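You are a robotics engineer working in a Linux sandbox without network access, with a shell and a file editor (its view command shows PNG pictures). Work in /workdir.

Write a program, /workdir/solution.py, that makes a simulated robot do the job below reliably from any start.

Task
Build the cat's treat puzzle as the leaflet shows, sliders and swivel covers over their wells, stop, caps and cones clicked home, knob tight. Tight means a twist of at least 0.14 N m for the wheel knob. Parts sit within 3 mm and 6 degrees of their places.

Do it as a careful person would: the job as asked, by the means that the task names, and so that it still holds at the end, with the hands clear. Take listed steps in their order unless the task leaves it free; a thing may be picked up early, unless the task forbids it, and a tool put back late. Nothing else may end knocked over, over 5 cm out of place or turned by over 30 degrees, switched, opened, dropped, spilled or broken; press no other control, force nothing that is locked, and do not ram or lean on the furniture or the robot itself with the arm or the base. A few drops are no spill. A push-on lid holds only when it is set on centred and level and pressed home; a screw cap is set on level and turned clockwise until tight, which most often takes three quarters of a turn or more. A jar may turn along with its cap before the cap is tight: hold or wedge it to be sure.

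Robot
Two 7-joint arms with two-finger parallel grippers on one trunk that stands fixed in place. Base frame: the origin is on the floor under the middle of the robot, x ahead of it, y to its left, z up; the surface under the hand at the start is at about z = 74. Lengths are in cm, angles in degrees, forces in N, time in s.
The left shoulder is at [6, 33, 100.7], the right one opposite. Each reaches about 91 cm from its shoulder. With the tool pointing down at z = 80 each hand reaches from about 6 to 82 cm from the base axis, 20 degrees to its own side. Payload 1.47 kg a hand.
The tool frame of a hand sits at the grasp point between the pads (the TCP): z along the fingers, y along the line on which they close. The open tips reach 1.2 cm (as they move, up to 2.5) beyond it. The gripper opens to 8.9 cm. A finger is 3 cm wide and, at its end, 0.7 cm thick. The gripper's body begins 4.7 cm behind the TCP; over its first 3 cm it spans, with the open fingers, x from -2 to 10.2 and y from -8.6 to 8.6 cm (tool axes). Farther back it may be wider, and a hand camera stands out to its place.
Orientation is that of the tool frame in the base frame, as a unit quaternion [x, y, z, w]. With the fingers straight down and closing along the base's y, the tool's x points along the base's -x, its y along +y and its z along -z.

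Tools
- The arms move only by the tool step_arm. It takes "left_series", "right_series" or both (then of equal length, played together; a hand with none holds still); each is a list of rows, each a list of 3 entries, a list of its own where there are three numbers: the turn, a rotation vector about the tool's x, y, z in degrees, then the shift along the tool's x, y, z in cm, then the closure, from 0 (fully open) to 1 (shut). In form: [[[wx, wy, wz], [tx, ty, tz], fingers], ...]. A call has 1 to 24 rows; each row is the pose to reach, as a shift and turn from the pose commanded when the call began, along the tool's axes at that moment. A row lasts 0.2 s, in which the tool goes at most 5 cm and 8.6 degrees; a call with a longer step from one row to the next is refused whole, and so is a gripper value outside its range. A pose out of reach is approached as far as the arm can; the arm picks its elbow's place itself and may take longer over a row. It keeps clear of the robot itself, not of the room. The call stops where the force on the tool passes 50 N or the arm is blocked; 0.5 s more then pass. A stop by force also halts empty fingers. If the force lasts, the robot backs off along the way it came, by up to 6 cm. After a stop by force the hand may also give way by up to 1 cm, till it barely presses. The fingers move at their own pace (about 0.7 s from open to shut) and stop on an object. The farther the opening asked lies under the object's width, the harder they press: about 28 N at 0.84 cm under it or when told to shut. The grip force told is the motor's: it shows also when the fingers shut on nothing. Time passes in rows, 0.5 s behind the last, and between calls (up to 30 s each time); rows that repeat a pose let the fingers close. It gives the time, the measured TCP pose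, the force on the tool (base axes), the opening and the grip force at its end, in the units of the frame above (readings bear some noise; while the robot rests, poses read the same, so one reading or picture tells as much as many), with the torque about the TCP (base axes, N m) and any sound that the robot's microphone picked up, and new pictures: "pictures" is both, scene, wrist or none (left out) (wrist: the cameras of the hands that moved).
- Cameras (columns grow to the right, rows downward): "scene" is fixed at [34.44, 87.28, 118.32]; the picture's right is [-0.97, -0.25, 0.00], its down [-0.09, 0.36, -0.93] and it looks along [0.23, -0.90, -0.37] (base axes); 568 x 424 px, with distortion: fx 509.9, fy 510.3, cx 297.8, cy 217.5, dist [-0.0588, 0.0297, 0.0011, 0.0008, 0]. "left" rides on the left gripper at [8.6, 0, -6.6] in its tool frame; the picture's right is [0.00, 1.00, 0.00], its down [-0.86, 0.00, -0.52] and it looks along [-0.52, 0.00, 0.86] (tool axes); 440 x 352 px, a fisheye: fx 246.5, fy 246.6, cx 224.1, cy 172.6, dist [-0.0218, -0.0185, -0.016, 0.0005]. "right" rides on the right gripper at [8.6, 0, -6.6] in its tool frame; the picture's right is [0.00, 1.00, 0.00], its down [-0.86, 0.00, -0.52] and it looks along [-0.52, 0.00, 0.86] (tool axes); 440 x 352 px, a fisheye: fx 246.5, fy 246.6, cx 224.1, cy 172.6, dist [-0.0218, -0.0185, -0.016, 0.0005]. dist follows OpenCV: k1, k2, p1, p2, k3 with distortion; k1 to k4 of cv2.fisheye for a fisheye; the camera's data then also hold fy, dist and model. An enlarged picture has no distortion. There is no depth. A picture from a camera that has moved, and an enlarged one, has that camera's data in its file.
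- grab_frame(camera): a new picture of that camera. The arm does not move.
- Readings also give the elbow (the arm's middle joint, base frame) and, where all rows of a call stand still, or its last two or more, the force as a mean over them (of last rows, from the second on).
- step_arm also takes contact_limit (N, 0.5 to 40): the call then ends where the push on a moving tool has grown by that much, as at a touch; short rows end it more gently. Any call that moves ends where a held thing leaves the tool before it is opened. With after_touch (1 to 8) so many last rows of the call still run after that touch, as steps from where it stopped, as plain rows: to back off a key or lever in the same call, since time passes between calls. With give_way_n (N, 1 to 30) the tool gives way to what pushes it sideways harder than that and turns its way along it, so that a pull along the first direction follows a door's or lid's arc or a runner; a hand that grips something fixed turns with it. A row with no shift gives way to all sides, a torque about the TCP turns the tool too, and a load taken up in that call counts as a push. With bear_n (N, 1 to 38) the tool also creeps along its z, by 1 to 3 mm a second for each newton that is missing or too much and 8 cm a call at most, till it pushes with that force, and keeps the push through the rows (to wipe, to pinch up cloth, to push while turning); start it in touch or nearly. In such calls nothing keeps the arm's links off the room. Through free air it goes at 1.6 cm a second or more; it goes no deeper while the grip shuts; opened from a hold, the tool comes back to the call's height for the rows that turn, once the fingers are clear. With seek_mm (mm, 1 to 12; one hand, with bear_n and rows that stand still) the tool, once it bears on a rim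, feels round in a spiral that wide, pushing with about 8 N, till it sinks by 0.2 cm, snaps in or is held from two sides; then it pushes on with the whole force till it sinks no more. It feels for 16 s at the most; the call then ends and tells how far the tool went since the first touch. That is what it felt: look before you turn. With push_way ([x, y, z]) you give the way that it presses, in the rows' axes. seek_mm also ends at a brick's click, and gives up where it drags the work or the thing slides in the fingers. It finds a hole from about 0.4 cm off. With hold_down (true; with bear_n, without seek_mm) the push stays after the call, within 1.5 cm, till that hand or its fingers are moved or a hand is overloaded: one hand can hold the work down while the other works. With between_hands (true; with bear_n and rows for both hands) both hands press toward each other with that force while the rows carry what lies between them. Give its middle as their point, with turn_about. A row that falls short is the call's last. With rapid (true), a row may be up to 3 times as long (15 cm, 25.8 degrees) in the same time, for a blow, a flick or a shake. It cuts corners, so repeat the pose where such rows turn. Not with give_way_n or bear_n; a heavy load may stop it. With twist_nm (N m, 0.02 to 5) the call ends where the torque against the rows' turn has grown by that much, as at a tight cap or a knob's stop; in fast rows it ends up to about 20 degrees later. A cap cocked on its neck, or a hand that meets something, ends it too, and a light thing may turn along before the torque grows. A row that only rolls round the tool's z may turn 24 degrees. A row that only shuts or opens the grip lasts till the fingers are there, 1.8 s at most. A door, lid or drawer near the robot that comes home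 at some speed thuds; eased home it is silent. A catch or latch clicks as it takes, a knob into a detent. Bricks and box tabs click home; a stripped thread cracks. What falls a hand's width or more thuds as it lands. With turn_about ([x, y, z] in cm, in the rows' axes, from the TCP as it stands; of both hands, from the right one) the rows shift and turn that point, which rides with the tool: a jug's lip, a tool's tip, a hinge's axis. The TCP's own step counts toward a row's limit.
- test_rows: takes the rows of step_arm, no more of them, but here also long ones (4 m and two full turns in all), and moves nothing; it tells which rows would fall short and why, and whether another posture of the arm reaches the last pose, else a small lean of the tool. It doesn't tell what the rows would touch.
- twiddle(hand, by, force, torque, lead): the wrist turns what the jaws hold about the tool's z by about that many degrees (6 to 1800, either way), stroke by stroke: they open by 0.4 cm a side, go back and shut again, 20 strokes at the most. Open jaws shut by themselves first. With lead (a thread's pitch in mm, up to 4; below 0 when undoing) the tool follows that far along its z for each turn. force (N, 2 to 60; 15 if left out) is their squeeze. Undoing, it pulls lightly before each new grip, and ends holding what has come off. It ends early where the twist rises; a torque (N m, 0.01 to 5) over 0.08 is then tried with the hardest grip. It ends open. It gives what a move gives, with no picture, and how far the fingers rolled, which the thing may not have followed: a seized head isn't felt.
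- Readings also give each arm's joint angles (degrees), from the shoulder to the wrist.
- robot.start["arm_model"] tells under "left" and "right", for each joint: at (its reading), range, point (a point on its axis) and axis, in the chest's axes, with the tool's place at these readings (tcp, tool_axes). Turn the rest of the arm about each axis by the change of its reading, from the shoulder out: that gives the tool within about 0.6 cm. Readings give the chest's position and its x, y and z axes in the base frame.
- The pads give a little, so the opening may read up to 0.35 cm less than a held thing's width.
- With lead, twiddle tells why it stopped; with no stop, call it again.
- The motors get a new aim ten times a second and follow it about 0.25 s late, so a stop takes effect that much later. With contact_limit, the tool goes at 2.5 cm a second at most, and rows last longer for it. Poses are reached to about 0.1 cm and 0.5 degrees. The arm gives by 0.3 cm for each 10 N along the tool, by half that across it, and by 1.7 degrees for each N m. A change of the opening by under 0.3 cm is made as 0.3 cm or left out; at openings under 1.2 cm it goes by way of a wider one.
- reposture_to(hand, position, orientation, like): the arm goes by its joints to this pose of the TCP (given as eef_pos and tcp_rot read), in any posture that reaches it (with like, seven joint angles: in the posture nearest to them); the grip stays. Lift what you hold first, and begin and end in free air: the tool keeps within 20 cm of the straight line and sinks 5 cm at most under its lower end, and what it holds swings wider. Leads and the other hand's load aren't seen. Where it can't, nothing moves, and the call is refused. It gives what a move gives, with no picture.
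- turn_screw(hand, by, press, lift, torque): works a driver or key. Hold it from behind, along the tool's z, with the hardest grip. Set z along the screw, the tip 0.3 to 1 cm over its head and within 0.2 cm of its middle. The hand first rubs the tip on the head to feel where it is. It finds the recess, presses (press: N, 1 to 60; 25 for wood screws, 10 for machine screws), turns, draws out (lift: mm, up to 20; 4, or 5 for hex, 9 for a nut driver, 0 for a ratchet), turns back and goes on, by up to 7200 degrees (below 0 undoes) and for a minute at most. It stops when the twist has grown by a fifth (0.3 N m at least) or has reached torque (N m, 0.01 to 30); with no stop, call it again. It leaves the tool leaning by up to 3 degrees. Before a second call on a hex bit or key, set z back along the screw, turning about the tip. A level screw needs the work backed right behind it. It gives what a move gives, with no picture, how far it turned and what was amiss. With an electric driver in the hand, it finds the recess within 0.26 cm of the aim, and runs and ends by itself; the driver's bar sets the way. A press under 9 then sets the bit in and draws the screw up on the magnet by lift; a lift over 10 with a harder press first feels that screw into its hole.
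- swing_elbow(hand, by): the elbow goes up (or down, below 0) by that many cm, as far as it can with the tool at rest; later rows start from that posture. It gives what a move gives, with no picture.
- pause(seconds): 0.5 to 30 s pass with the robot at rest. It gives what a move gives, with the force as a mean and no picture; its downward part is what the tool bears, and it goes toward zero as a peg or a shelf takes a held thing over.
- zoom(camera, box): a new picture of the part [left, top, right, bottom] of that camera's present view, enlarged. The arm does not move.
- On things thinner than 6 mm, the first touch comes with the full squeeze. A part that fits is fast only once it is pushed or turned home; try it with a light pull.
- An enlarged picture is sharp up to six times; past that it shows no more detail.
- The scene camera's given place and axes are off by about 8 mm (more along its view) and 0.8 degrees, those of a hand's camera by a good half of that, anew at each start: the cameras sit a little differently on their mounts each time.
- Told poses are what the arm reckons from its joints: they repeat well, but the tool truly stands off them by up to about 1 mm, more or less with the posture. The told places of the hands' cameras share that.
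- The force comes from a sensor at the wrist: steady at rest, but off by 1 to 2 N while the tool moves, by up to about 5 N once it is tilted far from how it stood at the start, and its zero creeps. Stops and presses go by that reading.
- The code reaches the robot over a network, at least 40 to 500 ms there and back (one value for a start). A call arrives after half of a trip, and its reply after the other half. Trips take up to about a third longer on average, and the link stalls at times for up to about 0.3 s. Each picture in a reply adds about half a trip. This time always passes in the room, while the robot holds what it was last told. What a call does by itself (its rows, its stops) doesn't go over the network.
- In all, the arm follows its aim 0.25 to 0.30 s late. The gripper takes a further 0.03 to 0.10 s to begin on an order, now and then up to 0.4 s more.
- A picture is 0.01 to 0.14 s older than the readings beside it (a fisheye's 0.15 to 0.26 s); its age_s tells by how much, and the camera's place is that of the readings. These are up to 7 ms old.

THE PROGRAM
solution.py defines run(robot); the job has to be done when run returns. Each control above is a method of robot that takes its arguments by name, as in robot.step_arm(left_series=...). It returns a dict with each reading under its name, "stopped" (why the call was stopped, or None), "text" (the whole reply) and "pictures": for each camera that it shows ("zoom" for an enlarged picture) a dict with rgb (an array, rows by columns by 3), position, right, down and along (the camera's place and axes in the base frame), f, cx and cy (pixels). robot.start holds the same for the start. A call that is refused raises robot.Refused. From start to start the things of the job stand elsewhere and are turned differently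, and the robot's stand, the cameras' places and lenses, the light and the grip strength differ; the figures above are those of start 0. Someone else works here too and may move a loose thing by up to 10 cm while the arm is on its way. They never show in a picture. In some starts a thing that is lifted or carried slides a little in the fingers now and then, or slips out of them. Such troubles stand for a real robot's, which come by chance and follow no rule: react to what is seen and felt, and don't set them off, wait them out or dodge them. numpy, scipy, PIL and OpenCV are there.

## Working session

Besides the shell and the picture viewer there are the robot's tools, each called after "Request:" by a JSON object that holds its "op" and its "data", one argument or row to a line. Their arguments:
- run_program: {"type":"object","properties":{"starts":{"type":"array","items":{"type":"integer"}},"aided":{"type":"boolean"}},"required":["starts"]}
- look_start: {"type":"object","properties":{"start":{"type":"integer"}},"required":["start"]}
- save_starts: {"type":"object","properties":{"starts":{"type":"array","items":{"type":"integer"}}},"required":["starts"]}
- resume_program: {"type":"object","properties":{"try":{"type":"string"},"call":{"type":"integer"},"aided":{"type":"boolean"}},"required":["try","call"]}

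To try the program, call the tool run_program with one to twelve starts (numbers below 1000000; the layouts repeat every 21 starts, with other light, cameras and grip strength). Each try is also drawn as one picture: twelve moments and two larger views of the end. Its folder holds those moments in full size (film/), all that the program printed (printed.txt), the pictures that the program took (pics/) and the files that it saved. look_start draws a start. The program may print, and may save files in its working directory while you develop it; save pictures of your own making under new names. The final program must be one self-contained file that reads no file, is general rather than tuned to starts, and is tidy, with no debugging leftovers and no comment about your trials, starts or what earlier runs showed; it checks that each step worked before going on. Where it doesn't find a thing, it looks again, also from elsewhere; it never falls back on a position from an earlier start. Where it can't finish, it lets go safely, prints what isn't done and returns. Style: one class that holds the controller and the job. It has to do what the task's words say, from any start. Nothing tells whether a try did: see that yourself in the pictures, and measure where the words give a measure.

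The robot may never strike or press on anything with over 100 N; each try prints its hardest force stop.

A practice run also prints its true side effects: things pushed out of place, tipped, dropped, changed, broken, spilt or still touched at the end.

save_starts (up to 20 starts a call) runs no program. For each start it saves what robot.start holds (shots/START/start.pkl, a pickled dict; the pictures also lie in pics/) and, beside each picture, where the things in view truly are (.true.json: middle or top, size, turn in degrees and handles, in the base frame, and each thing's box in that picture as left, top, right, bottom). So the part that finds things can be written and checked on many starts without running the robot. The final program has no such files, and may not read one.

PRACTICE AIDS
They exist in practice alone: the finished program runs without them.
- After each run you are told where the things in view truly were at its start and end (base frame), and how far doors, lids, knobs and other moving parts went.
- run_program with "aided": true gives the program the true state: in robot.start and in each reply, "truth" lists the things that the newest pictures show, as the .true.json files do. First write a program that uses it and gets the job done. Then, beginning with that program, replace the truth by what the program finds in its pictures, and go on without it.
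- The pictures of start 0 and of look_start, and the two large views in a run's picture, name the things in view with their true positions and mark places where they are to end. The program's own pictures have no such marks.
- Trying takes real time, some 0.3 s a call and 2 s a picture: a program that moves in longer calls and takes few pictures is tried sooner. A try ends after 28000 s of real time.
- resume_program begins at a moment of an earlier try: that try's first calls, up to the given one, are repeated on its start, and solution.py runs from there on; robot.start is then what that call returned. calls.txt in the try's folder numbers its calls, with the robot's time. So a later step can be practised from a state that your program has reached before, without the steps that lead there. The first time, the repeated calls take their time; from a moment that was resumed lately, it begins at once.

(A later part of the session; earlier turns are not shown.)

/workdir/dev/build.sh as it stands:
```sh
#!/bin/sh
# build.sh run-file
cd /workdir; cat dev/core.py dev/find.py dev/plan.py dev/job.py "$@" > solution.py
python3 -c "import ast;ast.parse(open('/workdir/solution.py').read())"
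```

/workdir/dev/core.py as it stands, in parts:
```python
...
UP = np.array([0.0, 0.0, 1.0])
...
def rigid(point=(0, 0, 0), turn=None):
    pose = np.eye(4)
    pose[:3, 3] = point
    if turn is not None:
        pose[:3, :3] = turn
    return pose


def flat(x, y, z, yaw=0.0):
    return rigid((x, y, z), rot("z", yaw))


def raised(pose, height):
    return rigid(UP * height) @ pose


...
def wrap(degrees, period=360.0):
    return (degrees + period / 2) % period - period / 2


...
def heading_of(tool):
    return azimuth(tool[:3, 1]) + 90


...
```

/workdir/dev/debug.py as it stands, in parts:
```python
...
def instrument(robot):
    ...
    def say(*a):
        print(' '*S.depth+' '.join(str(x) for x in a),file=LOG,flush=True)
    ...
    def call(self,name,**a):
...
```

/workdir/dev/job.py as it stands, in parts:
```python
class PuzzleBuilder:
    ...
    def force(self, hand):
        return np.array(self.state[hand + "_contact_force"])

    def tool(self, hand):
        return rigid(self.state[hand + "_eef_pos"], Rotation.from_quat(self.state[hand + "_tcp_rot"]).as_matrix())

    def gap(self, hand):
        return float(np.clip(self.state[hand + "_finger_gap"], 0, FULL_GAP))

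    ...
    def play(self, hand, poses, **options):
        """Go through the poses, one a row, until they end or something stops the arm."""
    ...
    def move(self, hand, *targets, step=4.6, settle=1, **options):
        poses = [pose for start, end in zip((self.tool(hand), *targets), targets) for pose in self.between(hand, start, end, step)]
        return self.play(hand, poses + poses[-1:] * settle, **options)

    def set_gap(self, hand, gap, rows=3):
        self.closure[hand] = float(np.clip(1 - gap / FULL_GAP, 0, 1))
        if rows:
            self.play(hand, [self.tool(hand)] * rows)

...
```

```bash
cd /workdir; cat runs/009_start0/log.txt | cut -c1-260
```

```text
 parked left [102 -33 -73 117 -32 76 -139]
 parked right [-56 39 88 100 -40 81 -141]
== cover #2 t=7
 parked left [9 18 19 94 -8 45 5]
 #21 r step contact=3 [51.19 -21.52 76.46] F [0.1 -0.3 0.2] Tz 0.00 gap 0.00 TOUCH 
calib right z 74.03 [-0.04 0.16 -0.86][0.3 -0.3 -0.2] [46.10 -0.25 76.23]
 parked right [56 18 -23 98 -171 -56 172]
 #33 l step contact=3 [51.60 24.00 76.45] F [0.0 -0.2 -0.1] Tz 0.01 gap 0.00 TOUCH 
calib left z 74.02 [0.35 0.17 -0.64][0.4 -0.6 0.5] [46.08 -0.24 76.22]
stock 19 whe(49,-31)0.98 hat(44,-20)0.96 hat(71,-33)0.92 con(73,-44)0.91 kno(67,-20)0.91 cov(75,19)0.91 con(59,-19)0.90 blu(72,0)0.89 con(74,-20)0.89 cov(39,17)0.88 con(31,-29)0.88 yel(68,14)0.88 sto(67,-13)0.87 gre(60,25)0.86 red(45,27)0.85 cov(69,39)0.84 cap
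#44 reposture_to REFUSED it found no way there; nothing moved
!! park #44 Refused('it found no way there; nothing moved')
 >> recover #44
 #45 l step  [63.61 22.96 90.32] F [-0.4 0.1 -0.2] Tz 0.00 gap 4.23  left hand out of reach, approached as far as the arm can: row 9 (row 9: joint 6 at its end (1 is at the shoulder); short by 4.3 cm and 2.0 degrees)
 #46 l step  [63.54 22.97 91.32] F [-0.2 -0.2 -0.3] Tz 0.00 gap 4.23  left hand out of reach, approached as far as the arm can: row 2 (row 2: joint 6 at its end (1 is at the shoulder); short by 2.9 cm and 0.0 degrees)
 parked left [4 73 67 22 112 -92 -138]
 inspect #49 left [74.99 19.16 75.37] moved [-0.03 -0.10 0.17] score 0.98
 #51 l step contact=6 [74.71 17.31 77.86] F [0.0 0.0 -0.4] Tz 0.00 gap 2.76  
 picked left final pitch 10 cost 3.1 gap 1.41 [9 53 9 69 -17 52 50]
 held #55 [-0.17 0.08 0.14][0.1 -0.6 0.4] sh 0.93/110 x1
 board #56 [-0.07 -0.09 -0.02][0.0 -0.0 -0.0] z 76.22 sh 0.64/1353 x1
 held #58 [0.02 -0.01 0.03][0.1 0.2 0.0] sh 0.94/109 x1
 board #59 [0.00 0.01 0.01][-0.0 -0.0 0.0] z 76.22 sh 0.71/1229 x1
 #61 l step contact=5 [33.30 2.29 80.08] F [0.1 -0.1 -0.3] Tz 0.01 gap 1.41 TOUCH 
 lowered: left 0.00 [32 7 19 140 -23 35 108]
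 board #66 [0.03 -0.03 0.01][0.0 0.0 -0.1] z 76.23 sh 0.69/1500 x1
 CHECK #65 cover [-0.04 -0.06 -0.00][0.0 -0.1 0.3] off 0.07 0.3 sh 0.96/107 x1
== cap #66 t=127
 inspect #68 left [83.19 28.69 74.86] moved [-0.14 -0.15 0.04] score 0.82
 #70 l step contact=6 [82.83 28.68 77.22] F [0.0 -0.1 -0.4] Tz 0.01 gap 3.36  
 picked left final pitch 20 cost 5.1 gap 1.95 [-3 61 11 60 -15 39 8]
 held #74 [-0.09 0.10 0.04][0.1 -0.3 0.4] sh 0.97/33 x1
 board #75 [-0.05 0.05 0.03][0.0 -0.0 0.1] z 76.26 sh 0.67/1117 x1
 held #77 [0.01 -0.02 0.02][0.1 0.1 0.2] sh 1.00/33 x1
 board #78 [0.02 -0.00 -0.02][-0.0 -0.0 -0.0] z 76.24 sh 0.66/1008 x1
 #80 l step contact=5 [32.59 6.36 81.22] F [-1.2 -0.3 -0.2] Tz 0.00 gap 1.95 TOUCH 
 lowered: left 0.99 [42 0 10 147 -34 38 119]
 held #82 [-0.01 0.02 0.00][0.1 0.2 0.3] sh 1.00/33 x1
 board #83 [0.01 -0.03 0.02][-0.0 0.0 -0.0] z 76.26 sh 0.64/1001 x1
 #85 l step contact=5 [32.55 6.41 81.20] F [-0.8 -1.0 -0.3] Tz 0.00 gap 1.95 TOUCH 
 lowered: left 0.95 [42 -0 10 147 -34 37 119]
 held #87 [-0.01 -0.01 0.01][0.1 0.1 0.2] sh 1.00/33 x1
 board #88 [-0.03 0.03 -0.01][-0.0 0.0 0.0] z 76.25 sh 0.66/1000 x1
 #90 l step contact=5 [32.54 6.59 81.39] F [0.1 -0.3 0.0] Tz 0.02 gap 1.95 TOUCH 
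 lowered: left 1.14 [42 -1 11 148 -34 37 118]
 held #92 [-0.01 0.01 -0.00][0.0 0.1 0.1] sh 1.00/33 x1
 board #93 [-0.01 -0.03 0.03][-0.0 0.0 0.0] z 76.28 sh 0.62/984 x1
 #95 l step contact=5 [32.61 6.42 81.17] F [-0.2 -0.4 -0.2] Tz 0.01 gap 1.95 TOUCH 
 lowered: left 0.88 [42 -0 11 147 -34 37 118]
 held #97 [-0.02 0.00 0.01][0.0 -0.0 0.2] sh 1.00/33 x1
 board #98 [0.01 0.01 -0.02][0.0 -0.0 0.0] z 76.26 sh 0.64/1022 x1
 #100 l step contact=5 [32.74 6.50 81.41] F [-0.4 0.1 0.6] Tz 0.00 gap 1.95 TOUCH 
 lowered: left 1.14 [42 -1 11 147 -34 38 119]
 held #102 [0.03 0.01 0.01][-0.0 0.0 -0.0] sh 1.00/33 x1
 board #103 [0.01 -0.03 0.01][-0.0 0.0 0.0] z 76.26 sh 0.60/1002 x1
 #105 l step contact=5 [32.57 6.40 80.29] F [0.4 -1.1 0.4] Tz -0.01 gap 1.95 TOUCH 
 lowered: left 0.00 [41 1 11 147 -35 36 120]
 #111 l step contact=4 [32.74 6.33 81.46] F [-0.2 -0.9 0.6] Tz 0.01 gap 0.00 TOUCH 
 #112 l step  [32.77 6.24 81.37] F [-2.6 1.9 11.0] Tz 0.01 gap 0.00  
 #113 l step  [32.74 6.26 81.30] F [-3.9 3.5 18.8] Tz 0.00 gap 0.00  heard: snap
 board #117 [-0.00 0.04 -0.02][-0.0 0.0 -0.0] z 76.24 sh 0.66/1274 x1
 CHECK #116 cap [-0.00 -0.11 0.01][-0.0 -0.0 30.4] off 0.11 0.0 sh 1.00/45 x1
== wheel #117 t=183
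 parked left [44 -8 14 145 -24 47 113]
 inspect #121 right [49.43 -31.03 75.31] moved [-0.02 -0.13 0.03] score 0.91
 #123 r step contact=6 [49.45 -31.02 77.91] F [0.4 -0.3 0.1] Tz 0.01 gap 3.99  
 picked right final pitch 0 cost 0.1 gap 2.61 [-6 11 8 136 -3 33 2]
 held #127 [-0.12 0.13 -0.01][-0.0 -0.4 0.1] sh 0.83/293 x6
 board #128 [0.03 0.01 0.03][0.0 -0.0 0.0] z 76.27 sh 0.65/1162 x1
 held #130 [-0.00 -0.00 0.00][-0.0 0.0 -0.1] sh 0.82/293 x6
 board #131 [0.04 -0.06 -0.02][0.0 -0.0 0.1] z 76.25 sh 0.77/930 x1
 #133 r step contact=5 [53.23 6.14 80.14] F [-0.5 -0.3 0.4] Tz 0.00 gap 2.61 TOUCH 
 lowered: left -0.04 [24 40 20 90 -16 53 12]
 board #138 [0.05 -0.01 -0.01][-0.0 -0.0 0.0] z 76.24 sh 0.69/1406 x1
 CHECK #137 wheel [-0.05 0.03 -0.02][0.1 -0.1 30.0] off 0.06 0.0 sh 0.84/305 x1
 inspect #140 right [66.48 -20.26 74.96] moved [-0.18 -0.08 0.03] score 0.97
 #142 r step contact=6 [66.49 -20.24 76.85] F [-0.1 -0.2 0.3] Tz 0.00 gap 4.41  
 picked right final pitch 0 cost 0.0 gap 2.97 [4 41 10 90 -9 50 4]
 held #146 [-0.04 0.13 0.07][0.0 0.9 0.0] sh 0.84/37 x6
 board #147 [-0.08 0.04 0.00][-0.0 0.1 -0.1] z 76.24 sh 0.78/774 x1
 held #149 [0.00 -0.00 0.01][0.0 0.2 0.0] sh 0.84/37 x1
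 board #150 [0.00 -0.00 0.00][-0.0 -0.0 -0.0] z 76.25 sh 0.78/674 x1
 #152 r step contact=5 [53.15 6.16 82.73] F [0.0 -0.3 0.2] Tz 0.00 gap 2.97 TOUCH 
 lowered: left 0.94 [25 38 19 88 -14 57 11]
KNOB AT 152 right [[0.8, 0.6, -0.01, 53.15], [0.6, -0.8, -0.02, 6.16], [-0.02, 0.0, -1.0, 82.73], [0.0, 0.0, 0.0, 1.0]]
 #153 r twid by=360 force=15 torque=0.2 lead=1.5 [53.09 6.07 82.57] F [0.5 0.1 0.1] Tz 0.00 gap 4.47  fingers rolled: 360.0 / strokes: 3
time_s: 251.2
left_eef_pos: [35.95, 40.01, 108.04]
left_tcp_rot: [1.0, -0.001, 0.0, -0.002]
left_contact_force: [-0.1, -0.2, 0.1]
left_mean force: [-0.03, -0.15, -0.07]
left_torque: [0.02, -0.04, 0.0]
left_finger_gap: 6.99
left_finger_force: 0.1
left_joint angles: [-12.0, -33.2, -0.8, 128.4, -0.6, 84.7, -12.6]
left_elbow: [-5.39, 30.57, 128.09]
right_eef_pos: [53.09, 6.07, 82.57]
right_tcp_rot: [-0.314, 0.949, -0.003, -0.014]
right_contact_force: [0.5, 0.1, 0.1]
right_mean force: [0.37, -0.13, 0.06]
right_torque: [-0.01, 0.05, 0.0]
right_finger_gap: 4.47
right_finger_force: 0.0
right_joint angles: [52.7, 38.3, -16.9, 88.0, 12.5, 57.1, 175.5]
right_elbow: [20.6, -16.31, 120.61]
chest position: [0.02, 0.0, 100.7]
chest axes: [[1.0, 0.0, 0.0], [0.0, 1.0, 0.0], [0.0, 0.0, 1.0]]
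fingers rolled: 360.0
strokes: 3
 #155 r twid by=360 force=15 torque=0.2 lead=1.5 [53.19 6.06 82.44] F [-0.1 0.0 0.0] Tz -0.01 gap 4.47  fingers rolled: 360.0 / strokes: 3
time_s: 278.6
left_eef_pos: [35.95, 40.01, 108.04]
left_tcp_rot: [1.0, -0.001, 0.0, -0.002]
left_contact_force: [0.0, -0.4, -0.3]
left_mean force: [-0.05, -0.29, -0.25]
left_torque: [0.04, -0.02, 0.0]
left_finger_gap: 6.99
left_finger_force: 0.0
left_joint angles: [-12.0, -33.2, -0.8, 128.4, -0.6, 84.7, -12.6]
left_elbow: [-5.39, 30.57, 128.09]
right_eef_pos: [53.19, 6.06, 82.44]
right_tcp_rot: [-0.314, 0.949, -0.001, -0.016]
right_contact_force: [-0.1, 0.0, 0.0]
right_mean force: [-0.09, -0.16, 0.01]
right_torque: [-0.01, -0.03, -0.01]
right_finger_gap: 4.47
right_finger_force: 0.1
right_joint angles: [53.7, 38.9, -18.4, 87.5, 14.2, 57.6, 174.5]
right_elbow: [20.49, -16.0, 120.37]
chest position: [0.02, 0.0, 100.7]
chest axes: [[1.0, 0.0, 0.0], [0.0, 1.0, 0.0], [0.0, 0.0, 1.0]]
fingers rolled: 360.0
strokes: 3
 #157 r twid by=360 force=15 torque=0.2 lead=1.5 [53.13 6.06 82.33] F [0.1 -0.1 0.0] Tz 0.00 gap 4.44  fingers rolled: 360.0 / strokes: 4
time_s: 315.2
left_eef_pos: [35.95, 40.01, 108.04]
left_tcp_rot: [1.0, -0.001, 0.0, -0.002]
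left_contact_force: [0.1, -0.5, 0.1]
left_mean force: [0.09, -0.35, -0.07]
left_torque: [0.07, -0.01, 0.0]
left_finger_gap: 6.99
left_finger_force: 0.0
left_joint angles: [-12.0, -33.2, -0.8, 128.4, -0.6, 84.7, -12.6]
left_elbow: [-5.39, 30.57, 128.09]
right_eef_pos: [53.13, 6.06, 82.33]
right_tcp_rot: [0.949, 0.314, -0.015, 0.003]
right_contact_force: [0.1, -0.1, 0.0]
right_mean force: [0.01, -0.11, -0.08]
right_torque: [0.03, -0.01, 0.0]
right_finger_gap: 4.44
right_finger_force: 0.1
right_joint angles: [28.8, 38.3, 13.8, 87.9, -9.9, 56.8, 8.8]
right_elbow: [24.79, -21.22, 120.6]
chest position: [0.02, 0.0, 100.7]
chest axes: [[1.0, 0.0, 0.0], [0.0, 1.0, 0.0], [0.0, 0.0, 1.0]]
fingers rolled: 360.0
strokes: 4
 #159 r twid by=360 force=15 torque=0.2 lead=1.5 [53.11 6.05 82.29] F [0.4 0.0 0.0] Tz -0.01 gap 4.44  fingers rolled: 360.0 / strokes: 4
time_s: 344.0
left_eef_pos: [35.95, 40.01, 108.04]
left_tcp_rot: [1.0, -0.001, 0.0, -0.002]
left_contact_force: [0.1, -0.1, -0.1]
left_mean force: [0.05, -0.25, -0.03]
left_torque: [0.0, 0.0, 0.0]
left_finger_gap: 6.99
left_finger_force: 0.0
left_joint angles: [-12.0, -33.2, -0.8, 128.4, -0.6, 84.7, -12.6]
left_elbow: [-5.39, 30.57, 128.09]
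right_eef_pos: [53.11, 6.05, 82.29]
right_tcp_rot: [0.951, 0.309, -0.013, 0.01]
right_contact_force: [0.4, 0.0, 0.0]
right_mean force: [0.33, 0.01, 0.0]
right_torque: [0.0, 0.04, -0.01]
right_finger_gap: 4.44
right_finger_force: 0.0
right_joint angles: [29.7, 38.2, 12.9, 87.8, -10.0, 57.0, 9.8]
right_elbow: [24.6, -20.99, 120.62]
chest position: [0.02, 0.0, 100.7]
chest axes: [[1.0, 0.0, 0.0], [0.0, 1.0, 0.0], [0.0, 0.0, 1.0]]
fingers rolled: 360.0
strokes: 4
 board #165 [-0.01 0.01 0.00][0.0 -0.0 0.1] z 76.25 sh 0.69/1488 x1
 CHECK #164 knob [-0.15 -0.13 0.02][0.0 -0.0 13.4] off 0.20 0.0 sh 1.00/48 x1
END calls 165 real 532
```

```bash
cd /workdir && grep -v "^ board\|^stock" runs/009_start2/log.txt | tail -n 42 | cut -c1-220; echo ======; grep -v "^ board\|^left_\|^right_\|^chest" runs/009_start3/log.txt | cut -c1-330
```

```text
stopped: the jaws are shut, and hold nothing
 #157 r twid by=360 force=15 torque=0.2 lead=1.5 [67.05 5.42 82.86] F [0.0 0.3 -0.1] Tz -0.01 gap 0.00 the jaws are shut, and hold nothing fingers rolled: 0.0 / strokes: 0
time_s: 243.0
left_eef_pos: [35.99, 40.0, 107.95]
left_tcp_rot: [1.0, -0.001, 0.001, 0.002]
left_contact_force: [0.4, -0.2, -0.6]
left_mean force: [0.4, -0.14, -0.67]
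left_torque: [0.04, 0.06, 0.0]
left_finger_gap: 7.01
left_finger_force: 0.0
left_joint angles: [-11.9, -33.2, -1.0, 128.5, -0.4, 84.6, -12.7]
left_elbow: [-5.38, 30.69, 128.1]
right_eef_pos: [67.05, 5.42, 82.86]
right_tcp_rot: [0.92, 0.383, 0.085, -0.004]
right_contact_force: [0.0, 0.3, -0.1]
right_mean force: [0.03, 0.22, -0.08]
right_torque: [-0.05, -0.01, -0.01]
right_finger_gap: 0.0
right_finger_force: 23.2
right_joint angles: [21.2, 54.1, 19.3, 63.9, -20.1, 55.2, -3.4]
right_elbow: [30.19, -21.8, 113.89]
chest position: [-0.01, -0.02, 100.71]
chest axes: [[1.0, 0.0, 0.0], [0.0, 1.0, 0.0], [0.0, 0.0, 1.0]]
fingers rolled: 0.0
strokes: 0
stopped: the jaws are shut, and hold nothing
!! locate #163 RuntimeError('the knob is not to be seen on the board')
Traceback (most recent call last):
  File "solution.py", line 1509, in run
    b.release(); b.in_place(b.fitted[-1])
                 ~~~~~~~~~~^^^^^^^^^^^^^^
  File "solution.py", line 1331, in in_place
    shift, turn = self.locate(close, part)
                  ~~~~~~~~~~~^^^^^^^^^^^^^
  File "solution.py", line 1461, in g
    try: r=f(self,*a,**k)
           ~^^^^^^^^^^^^^
  File "solution.py", line 1320, in locate
    raise RuntimeError(f"the {kind.name} is not to be seen on the board")
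RuntimeError: the knob is not to be seen on the board

END calls 163 real 304
======
 parked left [39 -16 -14 118 -4 78 -154]
 parked right [77 -39 -42 119 -25 92 -139]
== cover #2 t=7
 parked left [9 17 18 94 -8 45 5]
 #21 r step contact=3 [48.02 -25.97 76.44] F [-0.7 0.0 -0.3] Tz 0.00 gap 0.00 TOUCH 
calib right z 74.01 [-0.21 -0.28 0.40][0.1 0.1 -0.1] [47.78 -5.34 76.21]
 parked right [-73 35 114 135 -41 56 31]
 #33 l step contact=3 [48.30 26.41 76.43] F [-0.1 0.1 0.3] Tz 0.00 gap 0.00 TOUCH 
calib left z 74.00 [0.42 0.56 -0.75][-0.1 0.0 -0.4] [47.73 -5.42 76.20]
stock 19 hat(58,-40)0.97 hat(88,-31)0.93 sto(73,-36)0.92 whe(43,-43)0.92 con(72,-21)0.91 cov(62,22)0.90 kno(65,-51)0.90 con(55,-20)0.90 con(74,-13)0.90 cap(62,16)0.89 con(60,-29)0.89 cap(69,19)0.89 cov(70,11)0.88 cap(70,28)0.88 red(72,-5)0.88 blu(44,20)0.87 gre(84,24)0.86 yel(56,34)0.85 cov(66,37)0.85
 parked left [18 30 39 85 157 -62 -162]
 inspect #46 left [61.72 22.19 75.24] moved [-0.14 -0.08 0.05] score 0.95
 #48 l step contact=6 [59.86 21.72 77.48] F [0.1 -0.1 -0.3] Tz 0.00 gap 2.79  
 picked left final pitch -0 cost 1.2 gap 1.39 [3 29 9 108 -6 43 -43]
 held #52 [0.03 0.06 0.07][0.5 0.2 0.2] sh 0.98/113 x1
 held #55 [-0.00 0.03 0.03][0.1 -0.1 0.2] sh 0.98/113 x1
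 #58 l step contact=5 [35.14 -2.27 79.76] F [0.3 -0.1 0.1] Tz 0.00 gap 1.39 TOUCH 
 lowered: left 0.03 [37 14 14 132 -5 34 74]
 CHECK #62 cover [0.04 0.03 0.02][0.2 0.1 0.7] off 0.04 0.7 sh 0.99/122 x1
== cap #63 t=138
 inspect #65 left [62.00 15.86 74.81] moved [-0.08 -0.03 0.01] score 0.96
 #67 l step contact=6 [61.99 15.88 76.76] F [0.1 -0.2 -0.1] Tz 0.01 gap 3.40  
 picked left final pitch 0 cost 0.0 gap 2.01 [12 35 6 100 -5 45 4]
 held #71 [-0.02 0.10 0.00][0.1 0.1 -0.1] sh 1.00/35 x1
 held #74 [-0.00 0.01 -0.02][-0.0 0.1 -0.1] sh 1.00/34 x1
 #77 l step contact=5 [34.84 1.91 80.81] F [-0.1 -0.1 -0.1] Tz 0.00 gap 2.01 TOUCH 
 lowered: left 1.05 [24 8 23 138 -5 35 -4]
 held #79 [0.00 0.01 0.00][-0.0 0.0 -0.1] sh 1.00/34 x1
 #82 l step contact=5 [34.90 1.80 80.89] F [-0.2 -0.2 -0.1] Tz 0.00 gap 2.01 TOUCH 
 lowered: left 1.10 [24 8 23 137 -5 36 -4]
 held #84 [0.01 -0.03 0.00][-0.0 0.1 -0.1] sh 1.00/35 x1
 #87 l step contact=5 [34.79 1.91 80.81] F [-0.7 -0.2 0.3] Tz 0.01 gap 2.01 TOUCH 
 lowered: left 1.06 [24 8 23 138 -6 36 -4]
 held #89 [-0.00 0.01 -0.01][0.0 0.1 -0.1] sh 1.00/35 x1
 #92 l step contact=5 [34.86 1.77 80.90] F [-0.2 0.0 0.1] Tz 0.00 gap 2.01 TOUCH 
 lowered: left 1.11 [24 8 23 137 -5 36 -4]
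 held #94 [-0.00 0.01 0.00][-0.0 -0.1 -0.1] sh 1.00/34 x1
 #97 l step contact=5 [34.98 1.81 80.95] F [-0.2 0.1 0.4] Tz 0.00 gap 2.01 TOUCH 
 lowered: left 1.16 [24 8 23 137 -5 36 -4]
 held #99 [-0.01 0.01 -0.00][0.0 -0.1 -0.1] sh 1.00/34 x1
 #102 l step contact=5 [34.78 1.86 79.86] F [0.1 0.0 0.6] Tz 0.00 gap 2.01 TOUCH 
 lowered: left 0.08 [24 9 23 138 -6 34 -4]
 #108 l step contact=4 [34.77 1.76 81.12] F [0.0 0.0 0.4] Tz -0.01 gap 0.00 TOUCH 
 #109 l step  [34.79 1.75 81.07] F [-3.4 4.0 11.5] Tz 0.01 gap 0.00  
 #110 l step  [34.77 1.76 81.04] F [-3.7 4.2 18.9] Tz 0.01 gap 0.00  
 #111 l step  [34.75 1.77 80.94] F [-5.1 6.1 27.4] Tz 0.00 gap 0.00  heard: snap
 CHECK #114 cap [-0.07 0.01 0.00][-0.0 0.0 -44.6] off 0.07 0.0 sh 1.00/45 x1
== wheel #115 t=205
 parked left [23 -0 24 136 -0 45 -8]
 inspect #119 right [42.61 -42.85 75.30] moved [-0.09 -0.15 -0.01] score 0.92
 #121 r step contact=6 [42.58 -42.84 77.93] F [-0.5 -0.3 -0.3] Tz 0.01 gap 4.01  
 picked right final pitch 0 cost 0.0 gap 2.58 [-15 2 -0 148 0 30 1]
 #124 r step  [49.65 -17.56 84.46] F [-0.5 0.7 -0.2] Tz 0.00 gap 0.00 stopped in row 7 (right hand): the held thing left the tool; the commanded pose is now the measured one 
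!! travel #124 RuntimeError('the right arm was stopped on its way: stopped in row 7 (right hand): the held thing left the tool; the commanded pose is now the measured one')
 >> recover #124
 #125 r paus seconds=1 [49.63 -17.62 84.46] F [-0.4 0.2 -0.5] Tz 0.01 gap 0.00  
 look_round #125 wheel [50 -18 81]
 found whe[47.3 -26.0 75.3]0.90
 inspect #131 right [47.25 -26.14 75.27] moved [-0.06 -0.10 -0.00] score 0.95
 #133 r step contact=6 [47.27 -26.10 77.82] F [-0.1 -0.2 -0.6] Tz 0.01 gap 4.01  
 picked right final pitch 0 cost 0.0 gap 2.58 [20 8 -11 140 3 32 -8]
 held #137 [-0.05 0.07 -0.11][0.5 -0.1 0.0] sh 0.83/295 x6
 held #140 [0.01 -0.00 0.01][0.1 0.0 -0.0] sh 0.82/293 x1
 #143 r step contact=5 [55.11 0.74 80.06] F [-0.2 0.0 0.0] Tz 0.01 gap 2.58 TOUCH 
 lowered: left -0.04 [35 35 -1 96 0 49 -1]
 CHECK #147 wheel [0.04 -0.00 -0.05][0.1 -0.3 14.7] off 0.04 0.0 sh 0.91/305 x1
 inspect #150 right [64.53 -51.54 74.93] moved [-0.04 -0.04 0.03] score 0.95
 #152 r step contact=6 [64.59 -51.48 76.76] F [-0.2 0.3 -0.4] Tz 0.00 gap 4.39  
 picked right final pitch 0 cost 0.0 gap 2.92 [-3 42 -18 91 16 50 -10]
 held #156 [-0.08 0.08 0.01][0.2 0.8 -0.0] sh 0.92/37 x1
 held #159 [-0.02 0.01 -0.01][0.0 0.2 -0.2] sh 0.92/37 x1
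 #162 r step contact=5 [55.15 0.84 82.65] F [0.1 -0.1 -0.8] Tz 0.00 gap 2.92 TOUCH 
 lowered: left 0.93 [35 34 -1 94 0 54 -1]
KNOB AT 162 right [[0.82, 0.57, -0.02, 55.15], [0.57, -0.82, -0.01, 0.84], [-0.02, 0.0, -1.0, 82.65], [0.0, 0.0, 0.0, 1.0]]
 #163 r twid by=360 force=15 torque=0.2 lead=1.5 [55.07 0.71 82.52] F [-0.2 0.0 0.0] Tz 0.00 gap 4.45  fingers rolled: 360.0 / strokes: 3
time_s: 302.0
fingers rolled: 360.0
strokes: 3
 #165 r twid by=360 force=15 torque=0.2 lead=1.5 [55.12 0.74 82.43] F [-0.1 0.3 -0.5] Tz 0.00 gap 4.45  fingers rolled: 360.0 / strokes: 3
time_s: 330.3
fingers rolled: 360.0
strokes: 3
 #167 r twid by=360 force=15 torque=0.2 lead=1.5 [55.14 0.71 82.34] F [-0.2 0.0 -0.5] Tz 0.00 gap 4.45  fingers rolled: 360.0 / strokes: 3
time_s: 358.7
fingers rolled: 360.0
strokes: 3
 #169 r twid by=360 force=15 torque=0.2 lead=1.5 [55.14 0.70 82.26] F [-0.2 -0.3 -0.2] Tz -0.01 gap 4.45  fingers rolled: 360.0 / strokes: 3
time_s: 386.5
fingers rolled: 360.0
strokes: 3
 CHECK #174 knob [0.12 0.17 0.02][-0.0 0.1 -134.5] off 0.21 0.0 sh 0.96/48 x1
END calls 175 real 572
```

```bash
cd /workdir && grep -v "^ board\|^left_\|^right_\|^chest\|^stock" runs/009_start2/log.txt | head -n 48 | cut -c1-200; cat > dev/run_x.py <<'EOF'
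def run(robot):
    S=instrument(robot); b=PuzzleBuilder.__new__(PuzzleBuilder); b.robot=robot; b.state=dict(robot.start); b.clicked=False; b.held=None
    b.shoulder={'left':np.array([6,33,100.7]),'right':np.array([6,-33,100.7])}; b.closure={'left':0.2,'right':0.5}
    h='right'; t0=b.tool(h); c=t0[:3,3].copy()
    def turned(a,dz=0): return rigid(c+UP*dz)@flat(0,0,0,a)@rigid(-c)@t0
    z=0; total=0
    for k in range(24):
        b.set_gap(h,4.0); b.move(h,turned(45,z))
        b.set_gap(h,0,rows=4)
        S.say('grip',b.gap(h),b.state[h+'_torque'],b.force(h))
        a0=heading_of(b.tool(h))
        r=b.play(h,[turned(45-a,z-0.035*a/90) for a in np.arange(5,91,5)],twist_nm=0.05)
        total+=wrap(a0-heading_of(b.tool(h))); z-=0.035
        S.say('total %.0f'%total,b.state[h+'_torque'])
        if r['stopped']:
            for j in range(14):
                t=b.tool(h); b.play(h,[rigid(c)@flat(0,0,0,-a)@rigid(-c)@t for a in (1.5,3,3,3)])
                S.say('  more',j,'%.1f'%heading_of(b.tool(h)),b.state[h+'_torque'])
                if abs(b.state[h+'_torque'][2])>0.75: break
            break
    b.set_gap(h,4.0); b.move(h,raised(b.tool(h),6)); b.call('zoom',camera=h,box=[160,100,290,230])
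EOF
dev/build.sh dev/debug.py dev/run_x.py; sed -n '158,162p' runs/009_start0/calls.txt
```

```text
 parked left [97 -24 -72 118 -25 71 -145]
 parked right [83 -23 -52 125 -19 70 -140]
== cover #2 t=7
 parked left [9 18 19 93 -9 45 6]
 #21 r step contact=3 [53.24 -28.42 76.37] F [0.0 0.1 0.3] Tz 0.01 gap 0.00 TOUCH 
calib right z 73.94 [0.31 0.18 -0.51][-0.0 0.5 0.3] [59.00 0.89 76.14]
 parked right [-32 27 73 110 -34 55 23]
 #33 l step contact=3 [49.28 28.35 76.43] F [0.3 0.2 0.0] Tz 0.00 gap 0.00 TOUCH 
calib left z 74.00 [-0.18 -0.12 0.16][0.0 -0.0 0.0] [59.01 0.85 76.20]
 parked left [96 26 -73 111 32 55 -22]
 inspect #46 left [75.08 48.73 75.30] moved [-0.11 -0.20 0.16] score 0.96
 #48 l step contact=6 [75.27 46.99 77.79] F [0.3 0.2 -0.3] Tz 0.00 gap 2.79  
 picked left final pitch 10 cost 3.2 gap 1.40 [-14 54 0 66 9 53 -54]
 held #52 [-0.16 0.09 0.16][0.1 -0.6 0.4] sh 0.90/73 x1
 held #55 [0.02 -0.00 0.02][0.0 0.1 0.1] sh 0.97/75 x1
 #58 l step contact=5 [47.16 6.07 80.02] F [0.3 0.2 0.2] Tz 0.02 gap 1.40 TOUCH 
 lowered: left -0.01 [19 15 14 133 0 23 -18]
 CHECK #62 cover [0.07 -0.01 0.00][0.0 -0.1 0.7] off 0.07 0.7 sh 0.95/97 x1
== cap #63 t=115
 inspect #65 left [46.68 23.54 74.78] moved [0.01 0.05 0.00] score 0.84
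 #67 l step contact=6 [46.69 23.52 76.78] F [0.4 0.2 0.0] Tz 0.00 gap 3.44  
 picked left final pitch -0 cost 0.0 gap 1.95 [9 10 4 140 -2 31 1]
 held #71 [-0.05 0.11 0.06][0.2 0.4 -0.2] sh 1.00/33 x1
 held #74 [-0.01 -0.01 -0.01][0.1 0.2 -0.2] sh 1.00/33 x1
 #77 l step contact=5 [47.57 10.17 80.85] F [0.4 0.2 0.1] Tz 0.00 gap 1.95 TOUCH 
 lowered: left 1.06 [17 15 12 126 -5 39 -2]
 held #79 [0.00 0.01 -0.00][0.2 0.1 -0.3] sh 1.00/33 x1
 #82 l step contact=5 [47.64 10.15 80.86] F [0.3 0.1 0.0] Tz 0.01 gap 1.95 TOUCH 
 lowered: left 1.06 [16 16 12 126 -5 40 -3]
 held #84 [0.02 -0.00 0.00][0.2 0.1 -0.3] sh 1.00/33 x1
 #87 l step contact=5 [47.63 10.24 80.89] F [0.4 0.1 -0.3] Tz 0.00 gap 1.95 TOUCH 
 lowered: left 1.09 [16 16 12 126 -5 40 -4]
 held #89 [0.00 -0.01 0.00][0.1 0.1 -0.3] sh 1.00/33 x1
 #92 l step contact=5 [47.60 10.03 80.92] F [0.3 0.4 0.0] Tz 0.00 gap 1.95 TOUCH 
 lowered: left 1.12 [16 16 12 126 -4 40 -4]
 held #94 [0.01 -0.02 0.01][0.1 0.0 -0.3] sh 1.00/34 x1
 #97 l step contact=5 [47.68 10.15 80.92] F [0.3 0.2 -0.2] Tz 0.00 gap 1.95 TOUCH 
 lowered: left 1.15 [16 16 13 126 -4 40 -4]
 held #99 [-0.03 0.02 -0.01][0.1 0.0 -0.2] sh 0.97/33 x1
 #102 l step contact=5 [47.50 10.17 79.89] F [0.7 0.2 0.1] Tz 0.01 gap 1.95 TOUCH 
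 lowered: left 0.10 [16 17 13 126 -4 38 -5]
 #108 l step contact=4 [47.53 10.09 81.12] F [0.5 0.3 0.3] Tz 0.01 gap 0.00 TOUCH 
 #109 l step  [47.54 10.08 81.08] F [-2.0 1.1 8.7] Tz 0.01 gap 0.00  
 #110 l step  [47.54 10.06 81.05] F [-4.3 2.3 16.2] Tz 0.01 gap 0.00  
 #111 l step  [47.54 10.07 80.97] F [-5.4 4.1 23.7] Tz -0.01 gap 0.00  heard: snap
 CHECK #114 cap [-0.02 -0.05 -0.01][0.0 0.0 -15.1] off 0.06 0.0 sh 0.98/45 x1
== wheel #115 t=166
 parked left [16 9 13 125 -3 47 -6]
158 344.0 s twiddle
159 344.1 s grab_frame
160 345.6 s step_arm
161 346.9 s step_arm
162 347.9 s step_arm
```

Request:
{"op": "resume_program", "data": {
  "try": "009_start0",
  "call": 160
}}

```text
start 0: the program ran to its end; ended at 481 s after 57 calls; force stops 0; side effects: none; picture: runs/010_start0/film.png
truly, at the start (base frame, cm): puzzle board middle [46.0, -0.3, 77.0], turned 7.0 degrees; red slider middle [44.6, 27.1, 75.3], turned 121.0 degrees; yellow slider middle [68.1, 13.8, 75.3], turned 50.0 degrees; green slider middle [59.8, 25.3, 75.3], turned 105.0 degrees; blue slider middle [71.7, 0.0, 75.3], turned -160.0 degrees; swivel cover middle [38.7, 16.6, 75.2], turned -90.0 degrees; swivel cover middle [68.9, 38.6, 75.2], turned 172.0 degrees; swivel cover middle [74.9, 19.2, 75.2], turned -4.0 degrees; treat hat middle [70.5, -32.7, 75.4], turned -1.0 degrees; treat hat middle [43.5, -20.1, 75.4], turned 62.0 degrees; treat wheel middle [49.3, -30.9, 75.3], turned -91.0 degrees; track stop middle [67.3, -13.0, 75.3], turned -87.0 degrees; pin cap middle [67.4, 30.8, 74.8], turned -109.0 degrees; pin cap middle [83.2, 28.8, 74.8], turned -100.0 degrees; pin cap middle [73.6, 31.3, 74.8], turned 25.0 degrees; paw cone middle [30.7, -29.5, 75.1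], turned 46.0 degrees
truly, at the end (base frame, cm): puzzle board middle [46.0, -0.3, 77.0], turned 7.0 degrees; red slider middle [44.6, 27.1, 75.3], turned 121.0 degrees; yellow slider middle [68.1, 13.8, 75.3], turned 50.0 degrees; green slider middle [59.8, 25.3, 75.3], turned 105.0 degrees; blue slider middle [71.7, 0.0, 75.3], turned -160.0 degrees; swivel cover middle [38.7, 16.6, 75.2], turned -90.0 degrees; swivel cover middle [68.9, 38.6, 75.2], turned 172.0 degrees; swivel cover middle [33.2, 4.2, 77.4], turned 7.0 degrees; treat hat middle [70.5, -32.7, 75.4], turned -1.0 degrees; treat hat middle [43.5, -20.1, 75.4], turned 62.0 degrees; treat wheel middle [53.1, 6.1, 77.5], turned -57.0 degrees; track stop middle [67.3, -13.0, 75.3], turned -87.0 degrees; pin cap middle [67.4, 30.8, 74.8], turned -109.0 degrees; pin cap middle [32.9, 6.6, 77.8], turned -60.0 degrees; pin cap middle [73.6, 31.3, 74.8], turned 25.0 degrees; paw cone middle [30.7, -29.5, 75.1], turned 46.0 degrees
```

```bash
cd /workdir; cut -c1-200 runs/010_start0/log.txt; ls runs/010_start0/pics; cat runs/010_start0/printed.txt
```

```text
grip 3.0 [0.03, 0.06, 0.02] [-0.4 -0.3  0. ]
 #4 r step twist_n=0.05 [53.16 6.00 82.54] F [-2.0 -0.9 0.3] Tz 0.02 gap 3.00  
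total 90 [-0.05, 0.14, 0.02]
grip 3.0 [-0.01, 0.03, 0.03] [ 1.6 -0.1  0.1]
 #8 r step twist_n=0.05 [53.21 6.00 82.60] F [-0.7 0.7 3.1] Tz 0.02 gap 3.00  
total 180 [0.2, 0.06, 0.02]
grip 3.0 [-0.02, 0.0, 0.02] [0.1 0.1 0.3]
 #12 r step twist_n=0.05 [53.17 6.00 82.53] F [-1.9 -0.7 0.4] Tz 0.01 gap 3.00  
total 270 [-0.02, 0.03, 0.01]
grip 3.0 [0.05, 0.13, 0.02] [-2.  -0.5  0.8]
 #16 r step twist_n=0.05 [53.21 6.00 82.42] F [-2.8 0.5 -0.3] Tz 0.02 gap 3.00  
total 361 [0.06, 0.1, 0.02]
grip 3.0 [0.03, 0.06, 0.01] [-0.6 -0.3  0.3]
 #20 r step twist_n=0.05 [53.16 6.02 82.46] F [-2.7 -0.9 0.5] Tz 0.03 gap 3.00  
total 451 [-0.01, 0.05, 0.03]
grip 3.0 [0.01, 0.05, 0.02] [ 0.1  0.  -0.2]
 #24 r step twist_n=0.05 [53.15 6.02 82.43] F [-2.4 -1.5 3.1] Tz 0.03 gap 3.00  
total 541 [-0.04, 0.13, 0.03]
grip 3.0 [-0.02, 0.04, 0.0] [-0.1  0.1  0.1]
 #28 r step twist_n=0.05 [53.14 6.02 82.38] F [-2.2 -3.0 1.1] Tz 0.02 gap 3.00  
total 631 [0.06, 0.02, 0.02]
grip 3.0 [0.0, 0.08, 0.02] [-1.3  0.1  0.1]
 #32 r step twist_n=0.05 [53.18 5.99 82.32] F [-2.3 -0.8 0.6] Tz 0.02 gap 3.00  
total 721 [0.0, 0.02, 0.02]
grip 3.0 [-0.01, 0.1, 0.0] [-2.2  0.   0.3]
 #36 r step twist_n=0.05 [53.18 5.99 82.27] F [-0.3 2.0 -0.1] Tz 0.00 gap 3.00  
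total 811 [-0.07, 0.13, 0.0]
grip 3.0 [0.04, 0.07, 0.0] [1.4 0.  0. ]
 #40 r step twist_n=0.05 [53.17 6.02 82.34] F [1.1 0.5 0.4] Tz -0.02 gap 3.00 stopped in row 12 (right hand): the torque grew by the amount asked; the commanded pose is now the measured one 
total 868 [-0.01, 0.04, -0.02]
  more 0 21.3 [-0.02, -0.02, 0.06]
  more 1 18.1 [-0.02, 0.0, 0.1]
  more 2 15.3 [-0.01, 0.03, 0.1]
  more 3 12.3 [-0.04, 0.02, 0.12]
  more 4 9.5 [-0.01, 0.02, 0.19]
  more 5 6.3 [0.05, 0.03, 0.17]
  more 6 3.5 [0.07, 0.03, 0.21]
  more 7 0.4 [0.08, 0.07, 0.21]
  more 8 -2.5 [0.06, 0.06, 0.31]
  more 9 -5.3 [0.01, 0.0, 0.35]
  more 10 -8.4 [0.01, 0.04, 0.28]
  more 11 -11.4 [0.0, 0.05, 0.25]
  more 12 -14.4 [0.01, 0.01, 0.21]
  more 13 -17.6 [0.01, 0.0, 0.15]
254_zoom.json
254_zoom.png
```

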